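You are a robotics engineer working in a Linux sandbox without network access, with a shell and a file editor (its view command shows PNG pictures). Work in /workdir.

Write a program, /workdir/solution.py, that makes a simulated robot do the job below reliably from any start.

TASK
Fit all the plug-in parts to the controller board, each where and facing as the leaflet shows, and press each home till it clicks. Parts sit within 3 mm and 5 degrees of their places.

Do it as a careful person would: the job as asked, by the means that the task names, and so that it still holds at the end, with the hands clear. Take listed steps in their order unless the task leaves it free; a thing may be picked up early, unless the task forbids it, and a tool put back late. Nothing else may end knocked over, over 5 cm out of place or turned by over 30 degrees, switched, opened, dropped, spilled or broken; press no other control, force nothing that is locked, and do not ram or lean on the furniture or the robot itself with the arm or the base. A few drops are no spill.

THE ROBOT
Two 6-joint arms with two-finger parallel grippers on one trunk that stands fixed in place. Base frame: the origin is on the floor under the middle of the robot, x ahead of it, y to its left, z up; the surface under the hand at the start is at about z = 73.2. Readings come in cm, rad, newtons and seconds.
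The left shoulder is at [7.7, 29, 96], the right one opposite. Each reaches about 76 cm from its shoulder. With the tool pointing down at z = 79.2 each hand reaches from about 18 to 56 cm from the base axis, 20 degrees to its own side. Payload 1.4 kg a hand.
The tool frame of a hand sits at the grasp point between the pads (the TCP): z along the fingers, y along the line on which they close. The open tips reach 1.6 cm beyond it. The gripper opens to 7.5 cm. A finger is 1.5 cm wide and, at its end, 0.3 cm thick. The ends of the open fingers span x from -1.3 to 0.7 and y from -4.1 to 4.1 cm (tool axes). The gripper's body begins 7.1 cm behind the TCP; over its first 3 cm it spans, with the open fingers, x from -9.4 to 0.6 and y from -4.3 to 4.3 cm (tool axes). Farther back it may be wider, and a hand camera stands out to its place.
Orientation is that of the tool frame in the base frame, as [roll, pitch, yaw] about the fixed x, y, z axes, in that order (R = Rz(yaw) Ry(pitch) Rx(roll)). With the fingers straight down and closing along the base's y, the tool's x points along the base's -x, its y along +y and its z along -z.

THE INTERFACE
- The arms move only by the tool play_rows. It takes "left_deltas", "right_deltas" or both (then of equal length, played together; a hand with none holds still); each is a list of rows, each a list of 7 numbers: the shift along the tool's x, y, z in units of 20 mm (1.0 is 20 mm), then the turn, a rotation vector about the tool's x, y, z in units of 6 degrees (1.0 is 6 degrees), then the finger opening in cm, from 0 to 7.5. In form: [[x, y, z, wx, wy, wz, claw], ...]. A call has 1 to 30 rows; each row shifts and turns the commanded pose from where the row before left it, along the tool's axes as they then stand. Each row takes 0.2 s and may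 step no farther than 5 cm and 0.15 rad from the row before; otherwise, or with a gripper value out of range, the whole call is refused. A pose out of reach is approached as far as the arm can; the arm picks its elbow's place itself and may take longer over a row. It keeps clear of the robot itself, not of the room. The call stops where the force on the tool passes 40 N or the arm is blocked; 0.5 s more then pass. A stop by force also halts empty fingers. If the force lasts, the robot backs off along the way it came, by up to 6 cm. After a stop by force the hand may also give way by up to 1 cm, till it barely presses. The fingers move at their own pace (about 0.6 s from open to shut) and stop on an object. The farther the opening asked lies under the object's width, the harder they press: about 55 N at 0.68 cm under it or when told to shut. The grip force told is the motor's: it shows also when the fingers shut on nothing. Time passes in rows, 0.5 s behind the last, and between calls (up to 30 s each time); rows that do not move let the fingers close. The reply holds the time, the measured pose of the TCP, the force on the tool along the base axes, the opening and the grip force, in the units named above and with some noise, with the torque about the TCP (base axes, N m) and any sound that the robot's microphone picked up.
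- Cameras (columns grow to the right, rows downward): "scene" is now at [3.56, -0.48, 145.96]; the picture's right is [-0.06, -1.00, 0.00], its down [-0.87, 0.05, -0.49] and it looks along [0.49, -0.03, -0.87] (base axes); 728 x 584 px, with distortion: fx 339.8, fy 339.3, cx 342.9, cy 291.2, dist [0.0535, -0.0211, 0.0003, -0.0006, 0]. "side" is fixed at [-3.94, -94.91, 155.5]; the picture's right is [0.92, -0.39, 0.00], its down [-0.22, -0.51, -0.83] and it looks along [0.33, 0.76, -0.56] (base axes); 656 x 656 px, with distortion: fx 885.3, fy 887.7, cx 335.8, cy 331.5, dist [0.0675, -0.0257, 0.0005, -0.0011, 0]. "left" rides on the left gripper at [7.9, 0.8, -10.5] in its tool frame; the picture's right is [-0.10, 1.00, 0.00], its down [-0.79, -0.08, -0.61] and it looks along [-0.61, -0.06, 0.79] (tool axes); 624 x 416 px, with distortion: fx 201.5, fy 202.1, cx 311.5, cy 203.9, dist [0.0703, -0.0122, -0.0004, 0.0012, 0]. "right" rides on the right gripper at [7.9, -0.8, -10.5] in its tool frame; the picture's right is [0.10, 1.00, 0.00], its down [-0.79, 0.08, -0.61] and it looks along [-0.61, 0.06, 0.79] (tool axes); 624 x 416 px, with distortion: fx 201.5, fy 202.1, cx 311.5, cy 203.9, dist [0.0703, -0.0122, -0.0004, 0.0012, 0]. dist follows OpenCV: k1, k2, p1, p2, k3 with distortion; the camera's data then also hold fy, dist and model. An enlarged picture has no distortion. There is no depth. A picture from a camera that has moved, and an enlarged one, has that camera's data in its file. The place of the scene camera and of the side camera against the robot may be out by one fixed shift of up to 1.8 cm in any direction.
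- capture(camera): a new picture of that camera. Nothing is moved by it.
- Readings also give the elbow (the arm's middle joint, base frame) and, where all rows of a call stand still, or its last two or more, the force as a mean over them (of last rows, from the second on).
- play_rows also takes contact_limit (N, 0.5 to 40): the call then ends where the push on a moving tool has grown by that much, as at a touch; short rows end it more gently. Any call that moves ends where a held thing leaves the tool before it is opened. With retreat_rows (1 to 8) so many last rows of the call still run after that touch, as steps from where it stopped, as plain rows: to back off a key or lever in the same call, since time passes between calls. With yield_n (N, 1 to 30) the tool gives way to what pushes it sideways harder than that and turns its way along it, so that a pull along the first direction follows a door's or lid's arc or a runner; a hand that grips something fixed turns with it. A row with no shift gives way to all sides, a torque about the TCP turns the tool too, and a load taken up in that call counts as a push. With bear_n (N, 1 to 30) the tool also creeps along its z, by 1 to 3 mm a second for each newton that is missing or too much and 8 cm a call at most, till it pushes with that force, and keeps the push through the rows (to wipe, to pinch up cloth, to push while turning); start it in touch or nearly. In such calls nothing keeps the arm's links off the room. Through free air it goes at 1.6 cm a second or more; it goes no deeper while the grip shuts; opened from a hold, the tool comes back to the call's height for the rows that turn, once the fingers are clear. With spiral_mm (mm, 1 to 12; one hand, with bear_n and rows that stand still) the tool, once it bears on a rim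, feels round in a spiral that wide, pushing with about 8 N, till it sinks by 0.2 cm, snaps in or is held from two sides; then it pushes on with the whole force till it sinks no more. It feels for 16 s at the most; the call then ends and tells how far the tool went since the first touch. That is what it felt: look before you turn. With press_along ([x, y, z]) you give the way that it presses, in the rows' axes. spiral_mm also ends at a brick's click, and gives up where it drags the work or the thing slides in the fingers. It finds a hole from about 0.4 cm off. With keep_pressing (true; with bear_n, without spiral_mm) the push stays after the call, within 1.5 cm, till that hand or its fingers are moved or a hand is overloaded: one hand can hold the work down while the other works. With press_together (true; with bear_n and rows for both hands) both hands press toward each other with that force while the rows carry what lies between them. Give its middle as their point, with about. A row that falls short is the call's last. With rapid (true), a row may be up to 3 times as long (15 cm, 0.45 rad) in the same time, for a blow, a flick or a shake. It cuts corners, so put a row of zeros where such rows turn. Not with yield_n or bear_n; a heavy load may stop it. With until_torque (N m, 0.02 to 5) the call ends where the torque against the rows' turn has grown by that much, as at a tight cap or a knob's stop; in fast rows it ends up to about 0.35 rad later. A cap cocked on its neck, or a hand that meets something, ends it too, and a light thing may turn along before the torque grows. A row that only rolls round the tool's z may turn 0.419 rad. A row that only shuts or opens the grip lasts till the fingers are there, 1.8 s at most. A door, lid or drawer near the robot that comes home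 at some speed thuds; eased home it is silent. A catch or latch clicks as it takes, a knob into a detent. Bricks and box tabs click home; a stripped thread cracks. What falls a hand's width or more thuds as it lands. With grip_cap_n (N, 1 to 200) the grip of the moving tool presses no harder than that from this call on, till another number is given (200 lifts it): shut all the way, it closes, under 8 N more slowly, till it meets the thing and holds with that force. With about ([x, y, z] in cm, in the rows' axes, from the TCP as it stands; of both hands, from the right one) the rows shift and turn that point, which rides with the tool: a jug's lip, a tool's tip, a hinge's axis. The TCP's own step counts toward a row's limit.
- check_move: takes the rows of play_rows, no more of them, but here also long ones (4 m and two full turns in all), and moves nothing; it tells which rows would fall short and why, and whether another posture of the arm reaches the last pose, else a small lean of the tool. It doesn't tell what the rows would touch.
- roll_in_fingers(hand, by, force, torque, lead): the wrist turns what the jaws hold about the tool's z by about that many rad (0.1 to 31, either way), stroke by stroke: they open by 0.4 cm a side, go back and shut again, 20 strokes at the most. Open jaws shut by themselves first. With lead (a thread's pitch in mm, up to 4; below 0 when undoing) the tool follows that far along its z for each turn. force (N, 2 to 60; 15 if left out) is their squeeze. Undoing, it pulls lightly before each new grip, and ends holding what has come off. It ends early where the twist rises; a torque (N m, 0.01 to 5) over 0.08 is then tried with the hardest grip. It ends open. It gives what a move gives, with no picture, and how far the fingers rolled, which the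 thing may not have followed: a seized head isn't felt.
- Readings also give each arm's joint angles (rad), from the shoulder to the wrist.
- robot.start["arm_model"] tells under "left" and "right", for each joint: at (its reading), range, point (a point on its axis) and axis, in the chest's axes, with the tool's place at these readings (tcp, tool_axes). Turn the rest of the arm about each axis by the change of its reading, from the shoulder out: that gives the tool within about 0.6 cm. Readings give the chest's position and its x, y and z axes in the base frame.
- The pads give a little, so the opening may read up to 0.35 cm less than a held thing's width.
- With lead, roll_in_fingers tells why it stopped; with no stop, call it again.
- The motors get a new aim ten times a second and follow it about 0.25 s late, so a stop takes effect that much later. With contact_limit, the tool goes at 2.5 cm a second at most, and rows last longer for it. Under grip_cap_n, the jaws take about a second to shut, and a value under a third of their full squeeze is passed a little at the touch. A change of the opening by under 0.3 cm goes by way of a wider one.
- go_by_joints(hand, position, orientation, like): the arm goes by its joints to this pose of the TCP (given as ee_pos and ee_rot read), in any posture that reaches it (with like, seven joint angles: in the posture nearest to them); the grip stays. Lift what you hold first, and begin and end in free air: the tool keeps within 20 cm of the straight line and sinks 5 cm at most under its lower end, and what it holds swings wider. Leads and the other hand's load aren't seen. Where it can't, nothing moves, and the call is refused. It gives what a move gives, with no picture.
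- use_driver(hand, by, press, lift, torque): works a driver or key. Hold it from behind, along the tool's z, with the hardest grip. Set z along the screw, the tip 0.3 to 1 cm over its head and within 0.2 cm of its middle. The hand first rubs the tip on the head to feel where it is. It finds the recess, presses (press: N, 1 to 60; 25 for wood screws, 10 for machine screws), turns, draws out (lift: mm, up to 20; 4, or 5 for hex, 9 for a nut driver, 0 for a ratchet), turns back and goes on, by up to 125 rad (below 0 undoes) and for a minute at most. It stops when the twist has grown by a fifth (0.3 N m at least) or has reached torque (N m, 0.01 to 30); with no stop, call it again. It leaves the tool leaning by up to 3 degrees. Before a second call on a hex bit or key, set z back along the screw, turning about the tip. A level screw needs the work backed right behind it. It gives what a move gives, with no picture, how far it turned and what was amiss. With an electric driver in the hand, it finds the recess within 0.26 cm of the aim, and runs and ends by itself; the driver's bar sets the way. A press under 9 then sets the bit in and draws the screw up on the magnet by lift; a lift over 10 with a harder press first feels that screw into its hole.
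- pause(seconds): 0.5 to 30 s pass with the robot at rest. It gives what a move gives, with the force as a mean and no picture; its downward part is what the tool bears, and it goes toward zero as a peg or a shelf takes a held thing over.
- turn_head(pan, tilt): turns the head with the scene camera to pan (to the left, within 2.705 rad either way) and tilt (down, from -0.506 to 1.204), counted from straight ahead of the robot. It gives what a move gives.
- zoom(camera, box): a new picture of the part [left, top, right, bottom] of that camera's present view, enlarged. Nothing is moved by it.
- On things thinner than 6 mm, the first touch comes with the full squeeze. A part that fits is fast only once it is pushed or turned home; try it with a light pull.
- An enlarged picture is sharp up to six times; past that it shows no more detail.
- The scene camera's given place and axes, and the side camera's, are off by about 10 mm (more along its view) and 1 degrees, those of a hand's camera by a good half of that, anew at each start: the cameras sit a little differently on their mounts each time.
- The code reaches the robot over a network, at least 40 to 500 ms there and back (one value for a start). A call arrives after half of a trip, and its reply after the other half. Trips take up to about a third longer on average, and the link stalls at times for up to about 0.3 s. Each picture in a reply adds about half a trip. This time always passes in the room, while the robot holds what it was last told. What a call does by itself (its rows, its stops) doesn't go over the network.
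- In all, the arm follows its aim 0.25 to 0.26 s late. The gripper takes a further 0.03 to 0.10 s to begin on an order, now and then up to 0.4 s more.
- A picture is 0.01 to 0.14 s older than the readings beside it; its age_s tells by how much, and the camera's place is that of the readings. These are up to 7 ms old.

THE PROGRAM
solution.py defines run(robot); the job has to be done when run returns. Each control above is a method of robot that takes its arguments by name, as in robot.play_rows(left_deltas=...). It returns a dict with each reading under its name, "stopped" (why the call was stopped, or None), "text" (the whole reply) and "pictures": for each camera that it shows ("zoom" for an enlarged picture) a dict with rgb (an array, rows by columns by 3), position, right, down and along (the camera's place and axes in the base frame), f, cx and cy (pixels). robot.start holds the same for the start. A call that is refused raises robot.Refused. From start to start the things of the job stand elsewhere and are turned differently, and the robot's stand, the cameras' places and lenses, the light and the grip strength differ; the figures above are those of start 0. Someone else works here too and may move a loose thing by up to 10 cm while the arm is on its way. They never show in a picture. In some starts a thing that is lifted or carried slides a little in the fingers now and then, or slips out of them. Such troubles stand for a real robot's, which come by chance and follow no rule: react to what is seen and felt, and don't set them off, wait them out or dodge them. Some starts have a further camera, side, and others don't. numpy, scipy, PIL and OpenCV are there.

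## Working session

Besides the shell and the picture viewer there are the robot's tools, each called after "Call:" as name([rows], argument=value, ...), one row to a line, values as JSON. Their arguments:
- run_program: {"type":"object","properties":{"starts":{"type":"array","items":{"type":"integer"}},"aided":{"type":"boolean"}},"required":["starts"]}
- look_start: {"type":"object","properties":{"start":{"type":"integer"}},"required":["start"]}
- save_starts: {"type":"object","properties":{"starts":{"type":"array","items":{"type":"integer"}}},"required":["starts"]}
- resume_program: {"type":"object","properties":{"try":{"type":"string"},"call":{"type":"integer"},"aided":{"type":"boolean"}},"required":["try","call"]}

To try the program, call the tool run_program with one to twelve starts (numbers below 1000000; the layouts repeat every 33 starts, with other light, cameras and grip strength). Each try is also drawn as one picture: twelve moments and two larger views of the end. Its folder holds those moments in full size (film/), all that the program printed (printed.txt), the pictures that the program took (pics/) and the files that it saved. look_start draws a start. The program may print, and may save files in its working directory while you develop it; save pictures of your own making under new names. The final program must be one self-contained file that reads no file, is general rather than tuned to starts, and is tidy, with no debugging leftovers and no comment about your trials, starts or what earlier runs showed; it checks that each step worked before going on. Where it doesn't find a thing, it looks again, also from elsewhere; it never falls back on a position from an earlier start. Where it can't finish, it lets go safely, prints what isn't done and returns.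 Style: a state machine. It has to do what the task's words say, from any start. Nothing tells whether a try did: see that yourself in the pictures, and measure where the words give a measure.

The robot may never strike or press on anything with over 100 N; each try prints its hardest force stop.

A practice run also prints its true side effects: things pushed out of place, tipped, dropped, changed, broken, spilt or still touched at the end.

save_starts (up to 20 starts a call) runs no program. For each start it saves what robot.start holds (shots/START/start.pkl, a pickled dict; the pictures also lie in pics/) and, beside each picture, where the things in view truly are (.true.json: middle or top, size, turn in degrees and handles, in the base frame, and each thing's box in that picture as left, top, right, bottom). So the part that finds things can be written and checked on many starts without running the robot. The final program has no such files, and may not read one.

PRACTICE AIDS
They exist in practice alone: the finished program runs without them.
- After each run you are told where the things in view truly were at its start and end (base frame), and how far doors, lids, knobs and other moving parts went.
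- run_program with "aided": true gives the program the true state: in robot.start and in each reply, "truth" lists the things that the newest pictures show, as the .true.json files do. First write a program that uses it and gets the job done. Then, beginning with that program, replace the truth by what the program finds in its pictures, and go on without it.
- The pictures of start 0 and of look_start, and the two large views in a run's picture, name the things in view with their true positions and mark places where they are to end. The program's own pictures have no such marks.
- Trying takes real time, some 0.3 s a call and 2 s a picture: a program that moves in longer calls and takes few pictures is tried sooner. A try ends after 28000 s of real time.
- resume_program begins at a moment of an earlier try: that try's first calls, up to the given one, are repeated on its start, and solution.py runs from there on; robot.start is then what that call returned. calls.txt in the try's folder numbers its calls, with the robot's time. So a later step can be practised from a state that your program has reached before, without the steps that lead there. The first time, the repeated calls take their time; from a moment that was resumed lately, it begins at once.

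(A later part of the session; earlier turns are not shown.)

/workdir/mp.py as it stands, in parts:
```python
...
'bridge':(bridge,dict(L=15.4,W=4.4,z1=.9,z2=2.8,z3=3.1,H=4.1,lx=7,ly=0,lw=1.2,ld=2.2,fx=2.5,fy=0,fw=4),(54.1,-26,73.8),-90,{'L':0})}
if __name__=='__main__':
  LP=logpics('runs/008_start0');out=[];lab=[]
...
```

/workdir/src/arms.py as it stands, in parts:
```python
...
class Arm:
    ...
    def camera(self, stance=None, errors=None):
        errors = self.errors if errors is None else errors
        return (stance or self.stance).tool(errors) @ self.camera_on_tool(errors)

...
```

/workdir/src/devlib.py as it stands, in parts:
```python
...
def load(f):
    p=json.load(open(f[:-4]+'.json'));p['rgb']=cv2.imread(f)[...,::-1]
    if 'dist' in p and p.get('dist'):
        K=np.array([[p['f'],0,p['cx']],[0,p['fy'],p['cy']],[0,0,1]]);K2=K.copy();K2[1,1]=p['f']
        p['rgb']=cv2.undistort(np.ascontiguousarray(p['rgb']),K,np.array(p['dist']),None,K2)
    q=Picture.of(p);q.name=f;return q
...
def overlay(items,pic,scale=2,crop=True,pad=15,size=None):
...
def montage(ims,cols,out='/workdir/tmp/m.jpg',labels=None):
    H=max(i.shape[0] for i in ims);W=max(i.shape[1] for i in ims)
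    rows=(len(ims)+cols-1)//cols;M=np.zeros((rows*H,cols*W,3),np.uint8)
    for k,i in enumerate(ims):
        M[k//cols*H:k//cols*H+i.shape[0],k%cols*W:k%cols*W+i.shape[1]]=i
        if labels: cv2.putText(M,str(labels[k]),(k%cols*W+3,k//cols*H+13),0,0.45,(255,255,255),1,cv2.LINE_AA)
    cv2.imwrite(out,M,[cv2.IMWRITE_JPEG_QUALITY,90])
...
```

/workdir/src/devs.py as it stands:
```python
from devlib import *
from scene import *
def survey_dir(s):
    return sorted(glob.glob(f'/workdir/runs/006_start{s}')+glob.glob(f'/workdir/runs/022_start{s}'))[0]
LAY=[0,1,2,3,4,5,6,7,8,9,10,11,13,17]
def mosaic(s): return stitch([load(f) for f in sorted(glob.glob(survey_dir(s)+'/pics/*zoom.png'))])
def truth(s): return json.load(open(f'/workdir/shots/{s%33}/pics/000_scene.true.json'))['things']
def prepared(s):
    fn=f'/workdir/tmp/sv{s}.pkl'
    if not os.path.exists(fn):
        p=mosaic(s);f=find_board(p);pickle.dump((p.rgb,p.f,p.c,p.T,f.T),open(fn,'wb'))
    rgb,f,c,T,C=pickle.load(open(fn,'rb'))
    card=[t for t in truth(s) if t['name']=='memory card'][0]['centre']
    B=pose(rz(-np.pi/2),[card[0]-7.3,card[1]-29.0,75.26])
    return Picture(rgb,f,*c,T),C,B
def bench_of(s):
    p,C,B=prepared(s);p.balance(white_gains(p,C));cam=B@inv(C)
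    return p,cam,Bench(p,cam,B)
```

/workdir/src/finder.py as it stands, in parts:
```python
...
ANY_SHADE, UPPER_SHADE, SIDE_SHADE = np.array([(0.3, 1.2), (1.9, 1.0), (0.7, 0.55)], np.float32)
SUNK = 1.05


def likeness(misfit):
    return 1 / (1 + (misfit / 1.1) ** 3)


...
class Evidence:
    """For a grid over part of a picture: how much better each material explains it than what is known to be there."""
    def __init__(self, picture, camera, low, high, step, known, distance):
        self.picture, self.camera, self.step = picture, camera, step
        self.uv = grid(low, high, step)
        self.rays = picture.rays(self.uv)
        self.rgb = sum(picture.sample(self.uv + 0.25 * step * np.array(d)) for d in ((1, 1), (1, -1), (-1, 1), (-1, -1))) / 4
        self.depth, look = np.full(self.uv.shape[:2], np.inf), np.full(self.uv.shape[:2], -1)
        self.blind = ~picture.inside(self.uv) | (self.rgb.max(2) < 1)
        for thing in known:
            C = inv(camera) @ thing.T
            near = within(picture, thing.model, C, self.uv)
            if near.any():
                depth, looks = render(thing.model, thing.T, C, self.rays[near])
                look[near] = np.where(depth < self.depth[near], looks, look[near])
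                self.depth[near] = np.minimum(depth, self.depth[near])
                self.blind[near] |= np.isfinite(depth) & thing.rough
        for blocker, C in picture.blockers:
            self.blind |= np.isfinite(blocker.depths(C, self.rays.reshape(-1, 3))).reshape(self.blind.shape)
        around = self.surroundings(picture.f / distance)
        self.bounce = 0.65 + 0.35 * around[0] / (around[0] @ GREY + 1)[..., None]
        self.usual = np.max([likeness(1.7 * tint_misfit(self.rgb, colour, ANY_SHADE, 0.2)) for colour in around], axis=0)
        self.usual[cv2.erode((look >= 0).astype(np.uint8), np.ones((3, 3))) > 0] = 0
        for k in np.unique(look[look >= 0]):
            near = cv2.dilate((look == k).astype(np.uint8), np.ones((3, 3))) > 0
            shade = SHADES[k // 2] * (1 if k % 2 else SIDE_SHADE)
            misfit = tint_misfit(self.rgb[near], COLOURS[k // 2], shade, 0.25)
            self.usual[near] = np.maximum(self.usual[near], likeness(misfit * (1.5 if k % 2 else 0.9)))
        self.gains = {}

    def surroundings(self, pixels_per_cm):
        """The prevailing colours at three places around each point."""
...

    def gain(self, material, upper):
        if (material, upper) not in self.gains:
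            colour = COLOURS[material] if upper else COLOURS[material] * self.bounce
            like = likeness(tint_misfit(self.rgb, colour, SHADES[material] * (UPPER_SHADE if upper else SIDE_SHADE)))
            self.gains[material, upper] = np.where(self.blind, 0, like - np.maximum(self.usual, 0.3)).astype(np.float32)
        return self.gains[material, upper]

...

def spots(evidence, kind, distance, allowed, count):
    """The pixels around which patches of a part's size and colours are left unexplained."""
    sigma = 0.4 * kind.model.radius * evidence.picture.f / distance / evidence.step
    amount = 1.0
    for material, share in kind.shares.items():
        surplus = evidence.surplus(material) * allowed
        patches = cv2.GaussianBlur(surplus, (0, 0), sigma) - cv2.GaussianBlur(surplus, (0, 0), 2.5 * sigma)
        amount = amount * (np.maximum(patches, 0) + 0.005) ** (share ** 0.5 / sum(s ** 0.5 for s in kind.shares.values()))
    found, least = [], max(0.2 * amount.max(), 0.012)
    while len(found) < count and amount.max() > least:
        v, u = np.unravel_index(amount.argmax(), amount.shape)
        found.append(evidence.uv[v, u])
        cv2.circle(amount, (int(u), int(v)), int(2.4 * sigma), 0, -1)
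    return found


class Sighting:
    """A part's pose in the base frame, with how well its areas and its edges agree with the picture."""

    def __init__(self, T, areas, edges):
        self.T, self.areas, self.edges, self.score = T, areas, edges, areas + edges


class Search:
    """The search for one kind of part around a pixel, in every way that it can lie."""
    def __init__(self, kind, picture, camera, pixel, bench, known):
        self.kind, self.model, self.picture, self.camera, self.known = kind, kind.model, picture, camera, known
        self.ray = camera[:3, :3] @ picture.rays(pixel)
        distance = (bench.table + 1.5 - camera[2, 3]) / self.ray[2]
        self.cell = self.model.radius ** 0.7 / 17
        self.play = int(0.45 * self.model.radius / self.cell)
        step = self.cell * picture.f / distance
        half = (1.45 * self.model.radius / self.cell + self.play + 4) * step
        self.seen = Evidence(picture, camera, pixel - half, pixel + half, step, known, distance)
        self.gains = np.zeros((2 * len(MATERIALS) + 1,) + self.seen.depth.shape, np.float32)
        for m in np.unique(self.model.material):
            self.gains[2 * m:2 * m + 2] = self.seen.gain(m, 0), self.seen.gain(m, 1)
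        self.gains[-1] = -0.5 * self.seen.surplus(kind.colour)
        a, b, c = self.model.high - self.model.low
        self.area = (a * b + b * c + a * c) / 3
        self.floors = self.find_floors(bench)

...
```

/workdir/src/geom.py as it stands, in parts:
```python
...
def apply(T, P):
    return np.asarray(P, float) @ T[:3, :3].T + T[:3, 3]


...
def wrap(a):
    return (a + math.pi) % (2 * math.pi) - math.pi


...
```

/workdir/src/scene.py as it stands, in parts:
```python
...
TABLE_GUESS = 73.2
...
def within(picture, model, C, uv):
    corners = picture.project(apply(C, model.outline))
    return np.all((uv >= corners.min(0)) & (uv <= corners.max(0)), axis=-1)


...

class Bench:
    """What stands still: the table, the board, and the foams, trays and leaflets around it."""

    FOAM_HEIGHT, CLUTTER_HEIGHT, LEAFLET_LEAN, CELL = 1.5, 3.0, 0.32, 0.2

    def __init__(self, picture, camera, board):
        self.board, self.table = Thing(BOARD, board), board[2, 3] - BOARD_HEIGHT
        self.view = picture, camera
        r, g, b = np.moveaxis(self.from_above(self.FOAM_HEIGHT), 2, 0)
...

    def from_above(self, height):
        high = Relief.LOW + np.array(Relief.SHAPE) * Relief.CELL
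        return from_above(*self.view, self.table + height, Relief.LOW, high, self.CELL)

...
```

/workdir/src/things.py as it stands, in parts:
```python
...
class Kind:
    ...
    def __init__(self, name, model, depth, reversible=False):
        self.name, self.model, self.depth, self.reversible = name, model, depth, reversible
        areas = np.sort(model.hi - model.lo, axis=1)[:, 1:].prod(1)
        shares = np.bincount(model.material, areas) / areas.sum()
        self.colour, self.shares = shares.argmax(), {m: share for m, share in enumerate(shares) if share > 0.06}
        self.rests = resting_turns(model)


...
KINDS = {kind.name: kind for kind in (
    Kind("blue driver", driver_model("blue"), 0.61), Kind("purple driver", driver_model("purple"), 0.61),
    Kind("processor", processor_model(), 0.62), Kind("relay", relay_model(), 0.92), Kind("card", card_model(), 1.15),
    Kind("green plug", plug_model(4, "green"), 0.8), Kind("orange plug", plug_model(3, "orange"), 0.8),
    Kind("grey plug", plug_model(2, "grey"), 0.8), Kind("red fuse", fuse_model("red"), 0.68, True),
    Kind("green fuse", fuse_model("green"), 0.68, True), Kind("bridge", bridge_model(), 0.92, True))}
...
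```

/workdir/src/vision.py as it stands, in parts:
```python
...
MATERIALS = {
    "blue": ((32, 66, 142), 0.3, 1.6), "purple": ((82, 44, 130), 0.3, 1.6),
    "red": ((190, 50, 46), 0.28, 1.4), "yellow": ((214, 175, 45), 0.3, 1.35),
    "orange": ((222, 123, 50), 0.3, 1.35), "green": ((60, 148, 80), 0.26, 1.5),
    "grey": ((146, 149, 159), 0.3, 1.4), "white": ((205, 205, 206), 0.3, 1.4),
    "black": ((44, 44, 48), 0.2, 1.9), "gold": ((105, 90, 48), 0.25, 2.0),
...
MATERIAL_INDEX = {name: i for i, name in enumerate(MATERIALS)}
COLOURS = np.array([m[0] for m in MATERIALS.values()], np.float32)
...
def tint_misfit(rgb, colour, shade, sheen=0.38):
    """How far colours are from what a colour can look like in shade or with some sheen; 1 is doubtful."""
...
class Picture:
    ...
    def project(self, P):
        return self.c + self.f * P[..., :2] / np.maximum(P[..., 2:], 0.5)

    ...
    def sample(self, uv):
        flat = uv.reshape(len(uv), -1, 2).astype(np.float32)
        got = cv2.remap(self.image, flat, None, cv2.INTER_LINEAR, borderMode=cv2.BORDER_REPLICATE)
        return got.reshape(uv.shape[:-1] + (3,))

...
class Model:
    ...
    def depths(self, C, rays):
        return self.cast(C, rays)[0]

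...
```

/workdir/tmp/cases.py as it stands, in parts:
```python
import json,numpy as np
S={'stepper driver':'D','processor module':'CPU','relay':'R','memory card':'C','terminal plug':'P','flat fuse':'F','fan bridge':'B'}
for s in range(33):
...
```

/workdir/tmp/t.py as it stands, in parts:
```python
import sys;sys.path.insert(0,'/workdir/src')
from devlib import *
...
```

```bash
cd /workdir; python3 - <<'E'
s=open('src/finder.py').read()
s=s.replace('''        self.usual[cv2.erode((look >= 0)''','''        self.usual = np.maximum(self.usual, self.stripes(distance))
        self.usual[cv2.erode((look >= 0)''')
s=s.replace('''    def gain(self, material, upper):
''','''    def stripes(self, distance):
        """How well each point is explained as part of a long seam or edge of the table."""
        V = inv(self.camera)
        P = self.rays * np.minimum((TABLE_GUESS - self.camera[2, 3]) / np.minimum(self.rays @ self.camera[2, :3], -1e-3),
                                   3 * distance)[..., None]
        best = 0
        for axis in V[:3, :2].T:
            ends = [self.picture.sample(self.picture.project(P + d * axis)) for d in (-9.0, 9.0)]
            best = np.maximum(best, np.minimum(*(likeness(1.7 * tint_misfit(self.rgb, c, ANY_SHADE, 0.2)) for c in ends)))
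        return best

    def gain(self, material, upper):
''')
a=s.index('def spots(');b=s.index('class Sighting')
s=s[:a]+'''def spots(evidence, kind, shares, distance, allowed, count):
    """The pixels around which patches of a part's size and of these colours are left unexplained."""
    sigma = 0.4 * kind.model.radius * evidence.picture.f / distance / evidence.step
    amount = 1.0
    for material, share in shares.items():
        surplus = evidence.surplus(material) * allowed
        patches = cv2.GaussianBlur(surplus, (0, 0), sigma) - cv2.GaussianBlur(surplus, (0, 0), 2.5 * sigma)
        amount = amount * (np.maximum(patches, 0) + 0.005) ** (share ** 0.5 / sum(s ** 0.5 for s in shares.values()))
    found, least = [], max(0.1 * amount.max(), 0.012)
    while len(found) < count and amount.max() > least:
        v, u = np.unravel_index(amount.argmax(), amount.shape)
        found.append(evidence.uv[v, u])
        cv2.circle(amount, (int(u), int(v)), int(2.4 * sigma), 0, -1)
    return found


'''+s[b:]
s+='''

class Sweep:
    """The search for several parts all over a picture."""

    SURE, DOUBTFUL = 1.25, 0.7

    def __init__(self, picture, camera, bench, known, distance):
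        self.picture, self.camera, self.bench, self.distance = picture, camera, bench, distance
        self.known = bench.things + known
        step = max(2, round(0.15 * picture.f / distance))
        self.seen = Evidence(picture, camera, np.zeros(2), picture.size, step, self.known, distance)
        rays = self.seen.rays @ camera[:3, :3].T
        P = camera[:3, 3] + rays * (bench.table - camera[2, 3]) / np.minimum(rays[..., 2:], -1e-3)
        x, y, _ = np.moveaxis(apply(inv(bench.board.T), P), 2, 0)
        self.allowed = (np.abs(x) < 52) & (y > -23) & (P[..., 0] < 78)

    def claim(self, thing):
        self.known.append(thing)
        C = inv(self.camera) @ thing.T
        near = within(self.picture, thing.model, C, self.seen.uv)
        self.allowed[near] &= ~np.isfinite(thing.model.depths(C, self.seen.rays[near]))

    def sightings(self, part, thorough):
        kind = part.kind
        for shares in [{m: 1.0} for m in kind.shares] if thorough else [kind.shares]:
            for pixel in spots(self.seen, kind, shares, self.distance, self.allowed, 5 if thorough else 3):
                sighting = Search(kind, self.picture, self.camera, pixel, self.bench, self.known).best(4)[0]
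                middle = apply(sighting.T, kind.model.centre)
                if all(np.linalg.norm(middle - p) > 1.2 for p in part.ghosts):
                    yield sighting

    def find(self, parts):
        """Set the poses of the parts that are seen; gives those that are not."""
        missing, doubtful = sorted(parts, key=lambda part: -part.model.radius), []
        for thorough in (False, True):
            for part in list(missing):
                for sighting in self.sightings(part, thorough):
                    if sighting.score > self.SURE:
                        doubtful.append((sighting, part.kind))
                        part.T, part.score = sighting.T, sighting.score
                        self.claim(part)
                        missing.remove(part)
                        break
                    doubtful.append((sighting, part.kind))
        for sighting, kind in sorted(doubtful, key=lambda d: -d[0].score):
            part, middle = next((p for p in missing if p.kind is kind), None), apply(sighting.T, kind.model.centre)
            taken = any(np.linalg.norm(thing.middle - middle) < 1.5 for thing in self.known if isinstance(thing, Part))
            if part is not None and sighting.score > self.DOUBTFUL and not taken:
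                part.T, part.score = sighting.T, sighting.score
                self.claim(part)
                missing.remove(part)
        return missing
'''
s=s.replace('''                        doubtful.append((sighting, part.kind))
                        part.T''','''                        part.T''')
open('src/finder.py','w').write(s)
s=open('src/scene.py').read()
s=s.replace('''class Bench:''','''class Part(Thing):
    """A plug-in part. T is None while its place is unknown; ghosts are places where it was wrongly thought to be."""

    def __init__(self, kind):
        super().__init__(kind.model, None)
        self.kind, self.ghosts, self.score = kind, [], 0.0


class Bench:''')
open('src/scene.py','w').write(s)
E
cat > tmp/d4.py <<'E'
import sys,time;sys.path.insert(0,'/workdir/src')
from devs import *
from finder import *
NAMES={'blue driver':'stepper driver','purple driver':'stepper driver','processor':'processor module','relay':'relay','card':'memory card','bridge':'fan bridge'}
def tname(k): return NAMES.get(k,'terminal plug' if 'plug' in k else 'flat fuse')
if __name__=='__main__':
  cv2.setNumThreads(1)
  ims=[];labels=[]
  for s in map(int,sys.argv[2:]):
    t0=time.time();p,cam,b=bench_of(s);tr=truth(s)
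    parts=[Part(KINDS[k]) for _,k,_ in STEPS];sw=Sweep(p,cam,b,[],85);t1=time.time();miss=sw.find(parts);out=[]
    pickle.dump([q.T for q in parts],open(f'/workdir/tmp/found{s}.pkl','wb'))
    for th in parts:
        k=th.kind;name=k.name
        if th.T is None: print('  none',name);continue
        t=min([t for t in tr if t['name']==tname(name)],key=lambda t:np.linalg.norm(th.middle-t['centre']))
        tilt=np.degrees(np.arccos(np.clip(th.T[2,2],-1,1)));yaw=np.degrees(np.arctan2(th.T[1,0],th.T[0,0]))
        d=th.middle-t['centre'];dy=wrap(np.radians(yaw-t['yaw'])*(2 if k.reversible else 1))*57.3/(2 if k.reversible else 1)
        bad=np.linalg.norm(d)>.9 or abs(tilt-t['tilt'])>12 or (abs(dy)>10 and abs(th.T[2,0])<.8)
        if bad: print('  %d %-13s %.2f'%(s,name,th.score),d.round(1),'tilt %.0f/%d dyaw %.0f'%(tilt,t['tilt'],dy))
        out.append('%.1f'%th.score)
        if bad or th.score<1.1: ims.append(overlay([(k.model,inv(cam)@th.T)],p,size=150,pad=14));labels.append('%d%s %s'%(s,'!'*int(bad),name))
    print(s,'%.1f %.1f s'%(t1-t0,time.time()-t1),*out,flush=True)
  if ims: montage(ims,8,out=sys.argv[1],labels=labels)
E
export OMP_NUM_THREADS=1 OPENBLAS_NUM_THREADS=1; (python3 tmp/d4.py tmp/m1.jpg 0 1 2 3 4 5 6 > tmp/o1 2>&1 & python3 tmp/d4.py tmp/m2.jpg 7 8 9 10 11 13 17 > tmp/o2 2>&1; wait); cat tmp/o1 tmp/o2
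```

```text
  0 card          1.46 [-24.3 -66.6  -0.9] tilt 103/2 dyaw 11
0 1.1 48.6 s 1.2 1.2 1.1 1.0 1.3 1.4 1.5 1.5 1.4 1.4 1.7 1.7 1.2
  1 processor     1.31 [ 0.4 -0.  -0.9] tilt 5/4 dyaw 0
1 1.1 32.3 s 1.3 1.2 1.0 1.2 1.3 1.8 1.3 1.8 1.5 1.4 1.9 1.9 1.4
  2 card          1.49 [-24.5 -66.9  -1.2] tilt 86/2 dyaw -176
2 0.7 61.4 s 1.3 1.2 1.2 1.1 1.2 1.5 1.5 1.4 1.3 1.3 1.9 1.6 1.1
  3 card          1.50 [ -3.1 -41.8  -1.7] tilt 90/2 dyaw -146
3 0.7 76.8 s 1.2 1.0 0.8 1.0 1.2 1.6 1.5 1.4 1.3 1.5 1.8 1.9 1.1
  none processor
  4 grey plug     1.26 [ 8.1 41.5  0.1] tilt 102/0 dyaw 68
4 0.9 41.7 s 1.5 1.1 1.1 1.3 1.7 1.3 1.4 1.4 1.3 1.8 1.3 1.3
  5 card          1.44 [-22.3 -66.8  -1.1] tilt 101/2 dyaw 10
5 1.0 39.2 s 1.1 1.1 1.0 1.1 1.4 1.5 1.4 1.5 1.4 1.4 1.8 1.3 1.4
  6 card          1.04 [-21.7 -66.6  -0.9] tilt 76/2 dyaw -167
6 1.0 60.8 s 1.2 1.2 1.1 1.1 1.2 1.5 1.0 1.5 1.4 1.5 1.7 1.6 1.4
  7 card          1.34 [-26.8 -66.9  -1.2] tilt 84/2 dyaw -175
  7 orange plug   1.05 [-0.  -0.1 -0.2] tilt 86/0 dyaw 141
7 1.2 44.4 s 1.2 1.0 1.0 1.2 1.5 1.3 1.3 1.5 1.0 1.5 1.7 1.9 1.3
  8 blue driver   1.16 [ 0.5  0.1 -0.9] tilt 1/1 dyaw -0
8 1.1 52.8 s 1.2 1.2 1.2 0.9 1.5 1.6 1.4 1.4 1.3 1.4 1.8 1.9 1.2
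  9 card          1.21 [  9.2 -41.8  -0.6] tilt 112/2 dyaw -150
9 0.8 44.5 s 1.3 1.3 1.0 1.1 1.3 1.7 1.2 1.4 1.4 1.4 1.8 1.8 1.2
  10 card          1.40 [-22.6 -66.9  -1.3] tilt 86/2 dyaw -176
10 1.0 25.8 s 1.4 1.2 1.2 1.3 1.3 1.6 1.4 1.8 1.5 1.5 1.6 1.8 1.4
  11 card          0.90 [-22.4 -66.7  -1. ] tilt 99/2 dyaw 8
  11 green fuse    1.08 [-0.2  0.3  0.1] tilt 0/180 dyaw -3
11 0.9 63.1 s 1.2 1.1 1.1 1.0 1.2 1.5 0.9 1.3 1.3 1.4 1.6 1.1 1.5
  13 card          1.28 [-23.2 -66.6  -0.9] tilt 77/2 dyaw -167
13 1.0 63.5 s 1.2 1.2 1.2 1.1 1.1 1.3 1.3 1.4 1.3 1.2 1.7 1.8 1.4
  17 purple driver 0.79 [-0.3  0.   0.1] tilt 2/0 dyaw -180
  17 card          1.26 [-24.1 -66.7  -1.1] tilt 80/2 dyaw -170
17 0.7 61.5 s 1.2 1.1 1.1 0.8 1.1 1.6 1.3 1.4 1.3 1.4 1.8 1.9 1.1
```

View /workdir/tmp/m1.jpg

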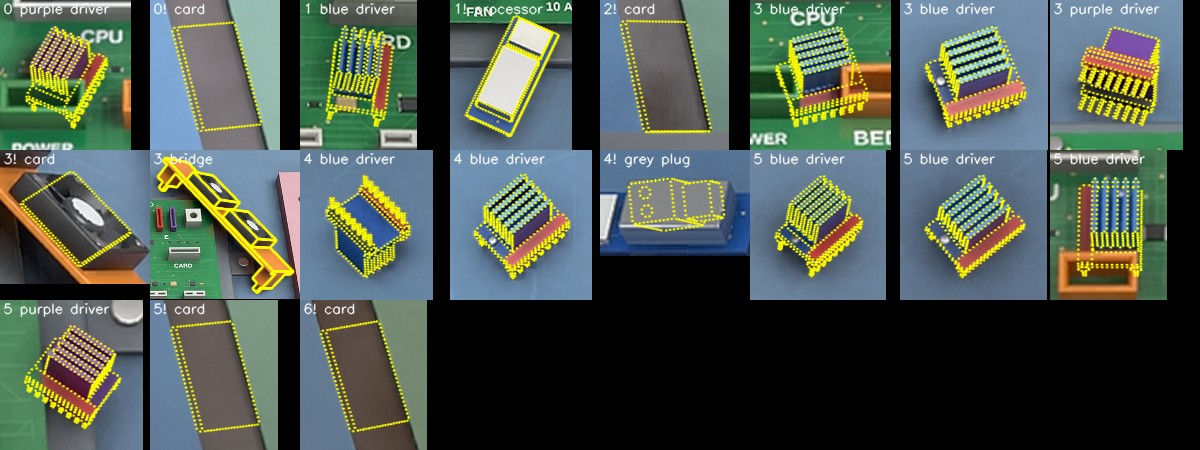

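```bash
cd /workdir; python3 - <<'E'
s=open('src/finder.py').read()
s=s.replace('''            self.gains[material, upper] = np.where(self.blind, 0, like - np.maximum(self.usual, 0.3)).astype(np.float32)''',
'''            gain = np.where(self.blind, 0, like - np.maximum(self.usual, 0.3)).astype(np.float32)
            self.gains[material, upper] = np.minimum(gain, 0.2) if material == MATERIAL_INDEX["black"] else gain''')
s=s.replace("SURE, DOUBTFUL = 1.25, 0.7","SURE, DOUBTFUL = 1.08, 0.6")
s=s.replace("sorted(parts, key=lambda part: -part.model.radius), []","sorted(parts, key=lambda part: (part.kind.drab, -part.model.radius)), []")
s=s.replace('''                if all(np.linalg.norm(middle - p) > 1.2 for p in part.ghosts):
''','''                sighting.score += 0.06 * (sighting.T[2, 2] > 0.95) - 0.15 * kind.drab
                if all(np.linalg.norm(middle - p) > 1.2 for p in part.ghosts):
''')
s=s.replace('''            for pixel in spots(self.seen, kind, shares, self.distance, self.allowed, 5 if thorough else 3):
''','''            for pixel in spots(self.seen, kind, shares, self.distance, self.allowed, 5 if kind.drab else 3):
                if any(k is kind and np.linalg.norm(p - pixel) < 4 * self.seen.step for k, p in self.tried):
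                    continue
                self.tried.append((kind, pixel))
''')
s=s.replace("        self.known = bench.things + known\n","        self.known, self.tried = bench.things + known, []\n")
open('src/finder.py','w').write(s)
s=open('src/things.py').read()
s=s.replace('''        self.colour, self.shares = shares.argmax(), {m: share for m, share in enumerate(shares) if share > 0.06}
''','''        self.colour = shares.argmax()
        self.shares = {m: share for m, share in enumerate(shares) if share > 0.06 and m != MATERIAL_INDEX["black"]}
        self.drab = np.ptp(COLOURS[self.colour]) < 20
''')
open('src/things.py','w').write(s)
E
python3 -c "
import sys;sys.path.insert(0,'src')
from things import *
for k in KINDS.values(): print(k.name,list(MATERIALS)[k.colour],{list(MATERIALS)[m]:round(v,2) for m,v in k.shares.items()},k.drab,[np.round(r[2],2).tolist() for r in k.rests])"
export OMP_NUM_THREADS=1 OPENBLAS_NUM_THREADS=1; (python3 tmp/d4.py tmp/m1.jpg 0 1 2 3 4 5 6 > tmp/o1 2>&1 & python3 tmp/d4.py tmp/m2.jpg 7 8 9 10 11 13 17 > tmp/o2 2>&1; wait); cat tmp/o1 tmp/o2
```

```text
blue driver blue {'blue': np.float64(0.83), 'red': np.float64(0.09)} False [[-0.0, -0.0, 1.0], [-1.0, -0.0, -0.04], [0.96, 0.0, -0.29], [-0.03, -0.97, -0.24], [-0.03, 0.97, -0.24], [0.0, 0.0, -1.0]]
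purple driver purple {'purple': np.float64(0.83), 'red': np.float64(0.09)} False [[-0.0, -0.0, 1.0], [-1.0, -0.0, -0.04], [0.96, 0.0, -0.29], [-0.03, -0.97, -0.24], [-0.03, 0.97, -0.24], [0.0, 0.0, -1.0]]
processor blue {'blue': np.float64(0.5), 'white': np.float64(0.1), 'gold': np.float64(0.07), 'silver': np.float64(0.22)} False [[-0.0, -0.0, 1.0], [0.0, 0.0, -1.0], [-0.0, 0.96, -0.28], [0.0, -0.96, -0.28], [0.97, -0.0, 0.26], [-0.97, 0.0, 0.26]]
relay yellow {'yellow': np.float64(0.73), 'gold': np.float64(0.17)} False [[-0.0, -0.0, 1.0], [-1.0, 0.0, 0.0], [1.0, 0.0, 0.0], [-0.0, -1.0, 0.0], [-0.0, 1.0, -0.0], [-0.0, 0.0, -1.0]]
card black {'white': np.float64(0.32)} True [[-0.0, -0.0, 1.0], [-0.0, 1.0, -0.0], [-0.0, -1.0, 0.0], [-1.0, 0.0, 0.0], [1.0, 0.0, 0.0], [0.0, 0.0, -1.0]]
green plug green {'green': np.float64(0.81), 'silver': np.float64(0.06)} False [[-0.0, -0.0, 1.0], [0.0, -1.0, 0.0], [-0.0, 1.0, 0.03], [-0.0, 0.0, -1.0], [0.0, 0.81, 0.59], [-1.0, 0.0, -0.0], [1.0, 0.0, 0.0]]
orange plug orange {'orange': np.float64(0.81), 'silver': np.float64(0.06)} False [[-0.0, -0.0, 1.0], [0.0, -1.0, 0.0], [-0.0, 1.0, 0.03], [-1.0, 0.0, -0.0], [1.0, 0.0, 0.0], [-0.0, 0.0, -1.0], [0.0, 0.81, 0.59]]
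grey plug grey {'grey': np.float64(0.83)} True [[-0.0, -0.0, 1.0], [1.0, 0.0, 0.0], [-1.0, 0.0, -0.0], [0.0, -1.0, 0.0], [-0.0, 1.0, 0.03], [-0.0, 0.0, -1.0], [0.0, 0.81, 0.59]]
red fuse red {'red': np.float64(0.81), 'silver': np.float64(0.19)} False [[-0.0, -0.0, 1.0], [0.0, 1.0, 0.04], [0.0, -1.0, 0.04], [-0.0, -0.0, -1.0], [-1.0, -0.0, 0.01], [1.0, -0.0, 0.01]]
green fuse green {'green': np.float64(0.81), 'silver': np.float64(0.19)} False [[-0.0, -0.0, 1.0], [0.0, 1.0, 0.04], [0.0, -1.0, 0.04], [-0.0, -0.0, -1.0], [-1.0, -0.0, 0.01], [1.0, -0.0, 0.01]]
bridge orange {'orange': np.float64(0.71)} False [[-0.0, -0.0, 1.0], [-0.0, -0.0, -1.0], [0.0, 0.86, 0.51], [0.0, -0.86, 0.51], [-0.0, 0.98, -0.21], [0.0, -0.98, -0.21], [-0.0, 1.0, -0.0], [0.0, -1.0, -0.0], [-1.0, -0.0, -0.0], [1.0, 0.0, 0.0]]
  none bridge
0 1.0 17.0 s 1.2 1.2 1.2 1.0 1.3 1.5 1.2 1.5 1.5 1.3 1.7 1.7
  1 processor     1.37 [ 0.4 -0.  -0.9] tilt 5/4 dyaw 0
  none bridge
1 0.8 12.0 s 1.3 1.3 1.0 1.3 1.4 1.8 1.1 1.7 1.5 1.2 1.9 1.9
  2 card          0.86 [-23.1 -66.8  -1. ] tilt 80/2 dyaw 8
2 0.6 8.2 s 1.3 1.3 1.2 1.2 1.2 1.5 0.9 1.4 1.3 1.2 1.9 1.6 1.1
  3 card          0.94 [  8.6 -12.6  -1.1] tilt 90/2 dyaw 100
3 0.7 14.1 s 1.3 1.0 0.9 0.9 1.3 1.6 0.9 1.4 1.4 1.4 1.8 1.9 1.0
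  none bridge
4 0.6 13.7 s 1.5 1.1 1.0 1.3 1.2 1.7 1.1 1.4 1.4 1.1 1.8 1.3
  5 card          0.77 [  0.9 -52.   -0.2] tilt 90/2 dyaw -89
  5 bridge        0.78 [-1.   0.2  0.8] tilt 18/0 dyaw -1
5 0.8 14.4 s 1.1 1.1 1.1 1.1 1.5 1.5 0.8 1.5 1.4 1.2 1.8 1.3 0.8
  6 card          0.87 [ -0.9 -57.4   1.4] tilt 47/2 dyaw -61
  none bridge
6 0.7 10.5 s 1.2 1.3 1.2 1.2 1.3 1.5 0.9 1.6 1.5 1.4 1.7 1.6
  7 card          0.69 [-22.1 -66.7  -1. ] tilt 76/2 dyaw 12
7 1.0 12.7 s 1.3 1.1 1.1 1.2 1.5 1.5 0.7 1.5 1.3 1.4 1.7 1.9 1.3
  8 blue driver   1.22 [ 0.5  0.1 -0.9] tilt 1/1 dyaw -0
  none bridge
8 0.8 15.8 s 1.2 1.2 1.2 1.0 1.5 1.6 1.2 1.5 1.4 1.2 1.8 1.9
  9 card          0.83 [  8.6 -41.1  -1. ] tilt 90/2 dyaw -106
  none bridge
9 0.7 12.0 s 1.2 1.3 1.0 1.2 1.3 1.7 0.8 1.4 1.4 1.3 1.8 1.8
  10 card          0.82 [-27.5 -74.1  -1.7] tilt 90/2 dyaw -90
10 0.7 9.6 s 1.4 1.3 1.3 1.4 1.3 1.6 0.8 1.8 1.5 1.4 1.6 1.8 1.3
  none card
  11 green fuse    1.14 [-0.2  0.3  0.1] tilt 0/180 dyaw -3
11 0.7 6.2 s 1.2 1.1 1.2 1.1 1.2 1.5 1.4 1.3 1.2 1.6 1.1 1.4
  13 card          0.82 [-24.2 -66.7  -0.9] tilt 78/2 dyaw 11
13 0.6 8.7 s 1.2 1.3 1.2 1.2 1.1 1.4 0.8 1.4 1.4 1.0 1.7 1.8 1.3
  17 purple driver 0.85 [-0.3  0.   0.1] tilt 2/0 dyaw -180
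  17 card          0.61 [-24.5 -66.5  -0.9] tilt 104/2 dyaw 14
17 0.7 14.4 s 1.2 1.2 1.2 0.8 1.2 1.6 0.6 1.4 1.4 1.2 1.8 1.9 1.0
```

```bash
cd /workdir; python3 - <<'E'
s=open('src/things.py').read()
s=s.replace('''        self.shares = {m: share for m, share in enumerate(shares) if share > 0.06 and m != MATERIAL_INDEX["black"]}
        self.drab = np.ptp(COLOURS[self.colour]) < 20
''','''        self.shares = {m: share for m, share in enumerate(shares) if share > 0.07}
        self.drab = np.ptp(COLOURS[self.colour]) < 20
''')
open('src/things.py','w').write(s)
E
cat > tmp/d8.py <<'E'
import sys,time;sys.path.insert(0,'/workdir/src')
from devs import *
from finder import *
ims=[]
for s in (2,3,5,9,11,17):
    p,cam,b=bench_of(s);t=[t for t in truth(s) if t['name']=='memory card'][0];k=KINDS['card']
    px=p.project(apply(inv(cam),t['centre']));S=Search(k,p,cam,px,b,b.things);r=S.best(4)[0]
    print(s,r.areas,r.edges,apply(r.T,k.model.centre)-t['centre'],r.T[2,2])
    ev=Evidence(p,cam,px-150,px+150,3,b.things,85)
    ims+=[cv2.resize(np.clip(ev.rgb[...,::-1],0,255).astype(np.uint8),(200,200))]+[cv2.resize(np.repeat(np.clip(255*ev.surplus(MATERIAL_INDEX[m]),0,255).astype(np.uint8)[...,None],3,2),(200,200)) for m in ('white','black')]
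montage(ims,6)
E
python3 tmp/d8.py
```

```text
2 0.1997958761853442 0.8636403252640491 [-0.17  -0.1    0.247] 0.9998456186263986
3 0.22328711370186072 0.8730960836264111 [-0.171 -0.076  0.24 ] 0.9999664121582547
5 0.1831490908349078 0.8888892305779192 [-0.165 -0.085  0.244] 0.9998394832676321
9 0.3090239992723954 0.9173690192931052 [-0.201 -0.028  0.234] 0.9999766022664293
11 0.085865855860515 0.8747776509779185 [-0.184 -0.107  0.243] 0.9999657448899207
17 0.1183009350014851 0.9072549143339406 [-0.183 -0.076  0.242] 0.9999658285780509
```

View /workdir/tmp/m.jpg

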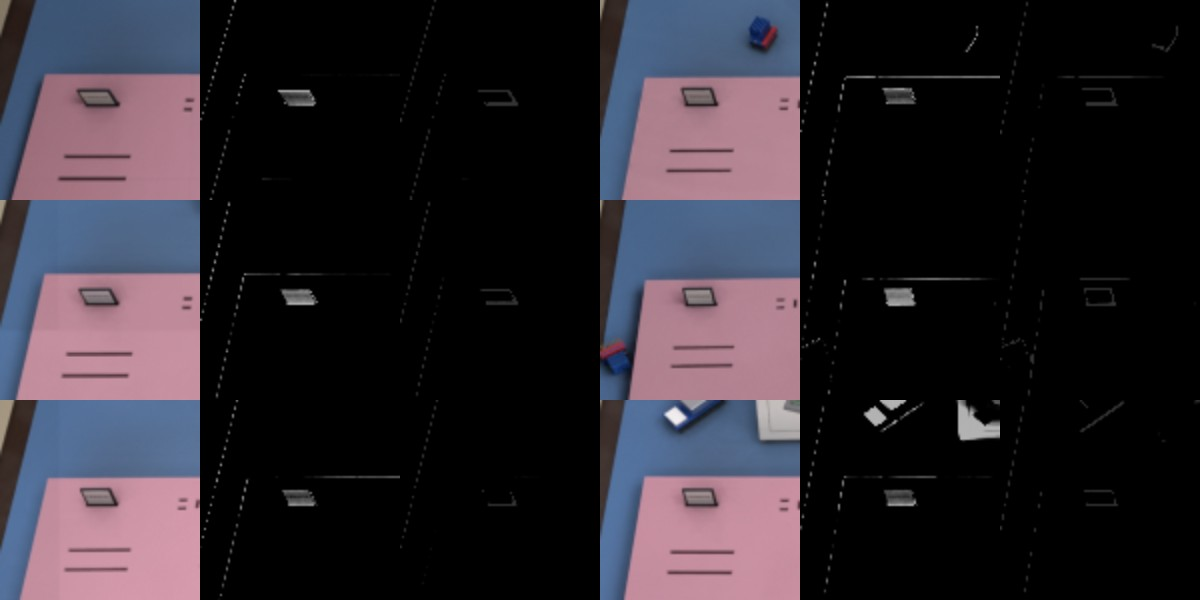

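```bash
cd /workdir; python3 - <<'E'
s=open('src/finder.py').read()
s=s.replace('''            gain = np.where(self.blind, 0, like - np.maximum(self.usual, 0.3)).astype(np.float32)
            self.gains[material, upper] = np.minimum(gain, 0.2) if material == MATERIAL_INDEX["black"] else gain''',
'''            self.gains[material, upper] = np.where(self.blind, 0, like - np.maximum(self.usual, 0.3)).astype(np.float32)''')
s=s.replace('''        self.gains[-1] = -0.5 * self.seen.surplus(kind.colour)
''','''        self.gains[-1] = -0.5 * self.seen.surplus(kind.colour)
        if kind.colour == BLACK:
            self.gains[2 * BLACK:2 * BLACK + 2] = np.minimum(self.gains[2 * BLACK:2 * BLACK + 2], 0.15)
''')
s=s.replace("SUNK = 1.05\n",'SUNK = 1.1\nBLACK = MATERIAL_INDEX["black"]\n')
s=s.replace("        self.gains = {}\n\n    def surroundings","        self.foam, self.gains = look == 2 * MATERIAL_INDEX[\"pink\"] + 1, {}\n\n    def surroundings")
a=s.index('    def sightings(');b=s.index('    def find(self, parts)')
s=s[:a]+'''    def pixels(self, kind, thorough):
        """Where to search for a kind of part; for a drab one in the foams first."""
        plain = [{m: 1.0} for m in kind.shares if m != BLACK]
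        tries = [(shares, self.allowed, 4) for shares in plain] if thorough else [(kind.shares, self.allowed, 3)]
        if kind.drab and not thorough:
            tries.insert(0, (plain[0], self.allowed & self.seen.foam, 1))
        for shares, allowed, count in tries:
            for pixel in spots(self.seen, kind, shares, self.distance, allowed, count):
                if not any(k is kind and np.linalg.norm(p - pixel) < 4 * self.seen.step for k, p in self.tried):
                    self.tried.append((kind, pixel))
                    yield pixel

    def sightings(self, part, thorough):
        for pixel in self.pixels(part.kind, thorough):
            sighting = Search(part.kind, self.picture, self.camera, pixel, self.bench, self.known).best(4)[0]
            middle = apply(sighting.T, part.model.centre)
            if sighting.T[2, 2] > 0.95:
                sighting.score += 0.2 if self.bench.in_foam(middle) else 0.06
            if all(np.linalg.norm(middle - p) > 1.2 for p in part.ghosts):
                yield sighting

'''+s[b:]
open('src/finder.py','w').write(s)
s=open('src/scene.py').read()
s=s.replace('''    def from_above(self, height):
''','''    def in_foam(self, point):
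        return any(np.all(np.abs(apply(inv(foam.T), point)[:2]) < foam.model.high[:2]) for foam in self.foams)

    def from_above(self, height):
''')
open('src/scene.py','w').write(s)
E
export OMP_NUM_THREADS=1 OPENBLAS_NUM_THREADS=1; (python3 tmp/d4.py tmp/m1.jpg 0 1 2 3 4 5 6 > tmp/o1 2>&1 & python3 tmp/d4.py tmp/m2.jpg 7 8 9 10 11 13 17 > tmp/o2 2>&1; wait); cat tmp/o1 tmp/o2
```

```text
0 0.8 11.8 s 1.2 1.2 1.2 1.1 1.3 1.5 1.4 1.5 1.5 1.5 1.7 1.7 1.3
  1 processor     1.37 [ 0.4 -0.  -0.9] tilt 5/4 dyaw 0
1 0.9 5.9 s 1.3 1.3 1.2 1.3 1.4 1.8 1.4 1.8 1.5 1.5 1.9 1.9 1.6
  2 grey plug     1.10 [-26.6  -6.8  -0.4] tilt 90/0 dyaw 134
2 0.7 5.1 s 1.3 1.3 1.2 1.2 1.2 1.5 1.2 1.5 1.3 1.1 1.9 1.6 1.1
3 0.8 19.3 s 1.3 1.1 0.9 1.0 1.3 1.6 1.3 1.4 1.4 1.6 1.8 1.9 1.1
4 0.7 10.4 s 1.5 1.1 1.1 1.4 1.2 1.7 1.4 1.4 1.5 1.3 1.8 1.3 1.4
5 0.8 6.9 s 1.1 1.1 1.1 1.1 1.5 1.5 1.3 1.6 1.4 1.5 1.8 1.3 1.6
6 1.0 7.1 s 1.2 1.3 1.2 1.2 1.3 1.5 1.3 1.6 1.5 1.6 1.7 1.6 1.6
  7 orange plug   1.05 [-0.  -0.1 -0.1] tilt 92/0 dyaw 64
7 1.1 8.1 s 1.3 1.2 1.1 1.2 1.5 1.4 1.3 1.6 1.0 1.5 1.7 1.9 1.4
  8 blue driver   1.22 [ 0.5  0.1 -0.9] tilt 1/1 dyaw -0
8 0.8 6.0 s 1.2 1.2 1.2 1.2 1.6 1.6 1.5 1.5 1.4 1.5 1.8 1.9 1.2
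  9 grey plug     1.11 [ 24.6 -27.1  -0.3] tilt 54/0 dyaw 137
9 0.7 11.2 s 1.2 1.3 1.0 1.2 1.3 1.8 1.5 1.4 1.5 1.1 1.8 1.8 1.2
10 0.8 8.5 s 1.4 1.3 1.3 1.4 1.3 1.6 1.4 1.8 1.6 1.6 1.6 1.8 1.5
  11 green fuse    1.14 [-0.2  0.3  0.1] tilt 0/180 dyaw -3
11 0.8 6.3 s 1.2 1.1 1.2 1.1 1.2 1.5 1.2 1.4 1.3 1.4 1.6 1.1 1.5
13 0.7 6.7 s 1.2 1.3 1.2 1.2 1.1 1.4 1.4 1.5 1.4 1.2 1.7 1.8 1.4
17 0.7 5.8 s 1.2 1.2 1.2 1.2 1.2 1.6 1.2 1.5 1.4 1.5 1.8 1.9 1.1
```

```bash
cd /workdir; sed -i 's/if sighting.score > self.SURE:/if sighting.score > self.SURE + 0.2 * part.kind.drab:/' src/finder.py
python3 - <<'E'
import pickle
L=pickle.load(open('/workdir/runs/010_start0/log.pkl','rb'))
for e in L[:40]:
    r=e['reply']
    if r.get('pictures'): print(e.keys(),{k:v for k,v in r.items() if k!='pictures'});break
for e in L[:40]:
    r=e['reply']
    if not r.get('pictures'): print(r.keys());print(r.get('text'));break
E
head -12 runs/020_start0/calls.txt | cut -c1-200; cat runs/020_start0/pics/008_zoom.json
```

```text
dict_keys(['n', 'name', 'tag', 'args', 'reply', 'cmd', 'last']) {'stopped': None, 'text': 'taken', 'taken': ''}
dict_keys(['stopped', 'text', 't', 'left_ee_pos', 'left_ee_rot', 'left_force', 'left_wrist_torque', 'left_gripper_width', 'left_grasp_force', 'left_joint angles', 'left_elbow', 'right_ee_pos', 'right_ee_rot', 'right_force', 'right_wrist_torque', 'right_gripper_width', 'right_grasp_force', 'right_joint angles', 'right_elbow', 'chest position', 'chest axes', 'head pan, tilt', 'pictures'])
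t: 1.6
left_ee_pos: [23.98, 48.28, 101.91]
left_ee_rot: [-3.138, 0.22, -2.319]
left_force: [2.7, 2.1, 2.6]
left_wrist_torque: [-0.07, 0.05, 0.03]
left_gripper_width: 7.48
left_grasp_force: 0.1
left_joint angles: [-0.796, -0.084, 0.0, 1.735, 1.271, 1.573, 0.026]
left_elbow: [5.65, 29.94, 122.56]
right_ee_pos: [31.9, -10.15, 95.78]
right_ee_rot: [-3.14, 0.014, -3.122]
right_force: [0.6, -0.8, 0.0]
right_wrist_torque: [-0.01, 0.03, 0.02]
right_gripper_width: 7.49
right_grasp_force: 0.1
right_joint angles: [0.586, 0.34, 0.0, 1.511, 1.279, 1.58, 0.567]
right_elbow: [15.05, -24.13, 120.83]
chest position: [-0.0, -0.01, 96.0]
chest axes: [[1.0, 0.0001, 0.0], [-0.0001, 1.0, 0.0], [0.0, 0.0, 1.0]]
head pan, tilt: [-0.059, 1.063]
1 1.7 s go_by_joints
2 3.3 s go_by_joints
3 4.9 s play_rows
4 6.5 s play_rows
5 6.5 s zoom
6 10.0 s play_rows
7 10.0 s zoom
8 12.1 s play_rows
9 12.1 s zoom
10 14.6 s play_rows
11 14.6 s zoom
12 16.4 s play_rows
{"position": [30.64, 16.77, 86.37], "right": [0.7935, 0.4992, 0.3481], "down": [-0.0169, -0.5536, 0.8326], "along": [0.6083, -0.6665, -0.4309], "f": 528.3, "cx": 311.3, "cy": 206.4, "age_s": 0.098}
```

```bash
cd /workdir; python3 - <<'E'
import sys;sys.path.insert(0,'src')
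from devs import *
p,cam,b=bench_of(9);B=b.board.T
x,y=np.meshgrid(np.arange(-13,13,.025),np.arange(9,-9,-.025))
im=p.sample(p.project(apply(inv(cam)@B,np.stack([x,y,0*x],-1))))
cv2.imwrite('tmp/m.jpg',np.clip(im[...,::-1],0,255).astype(np.uint8))
E
```

```text
(no output)
```

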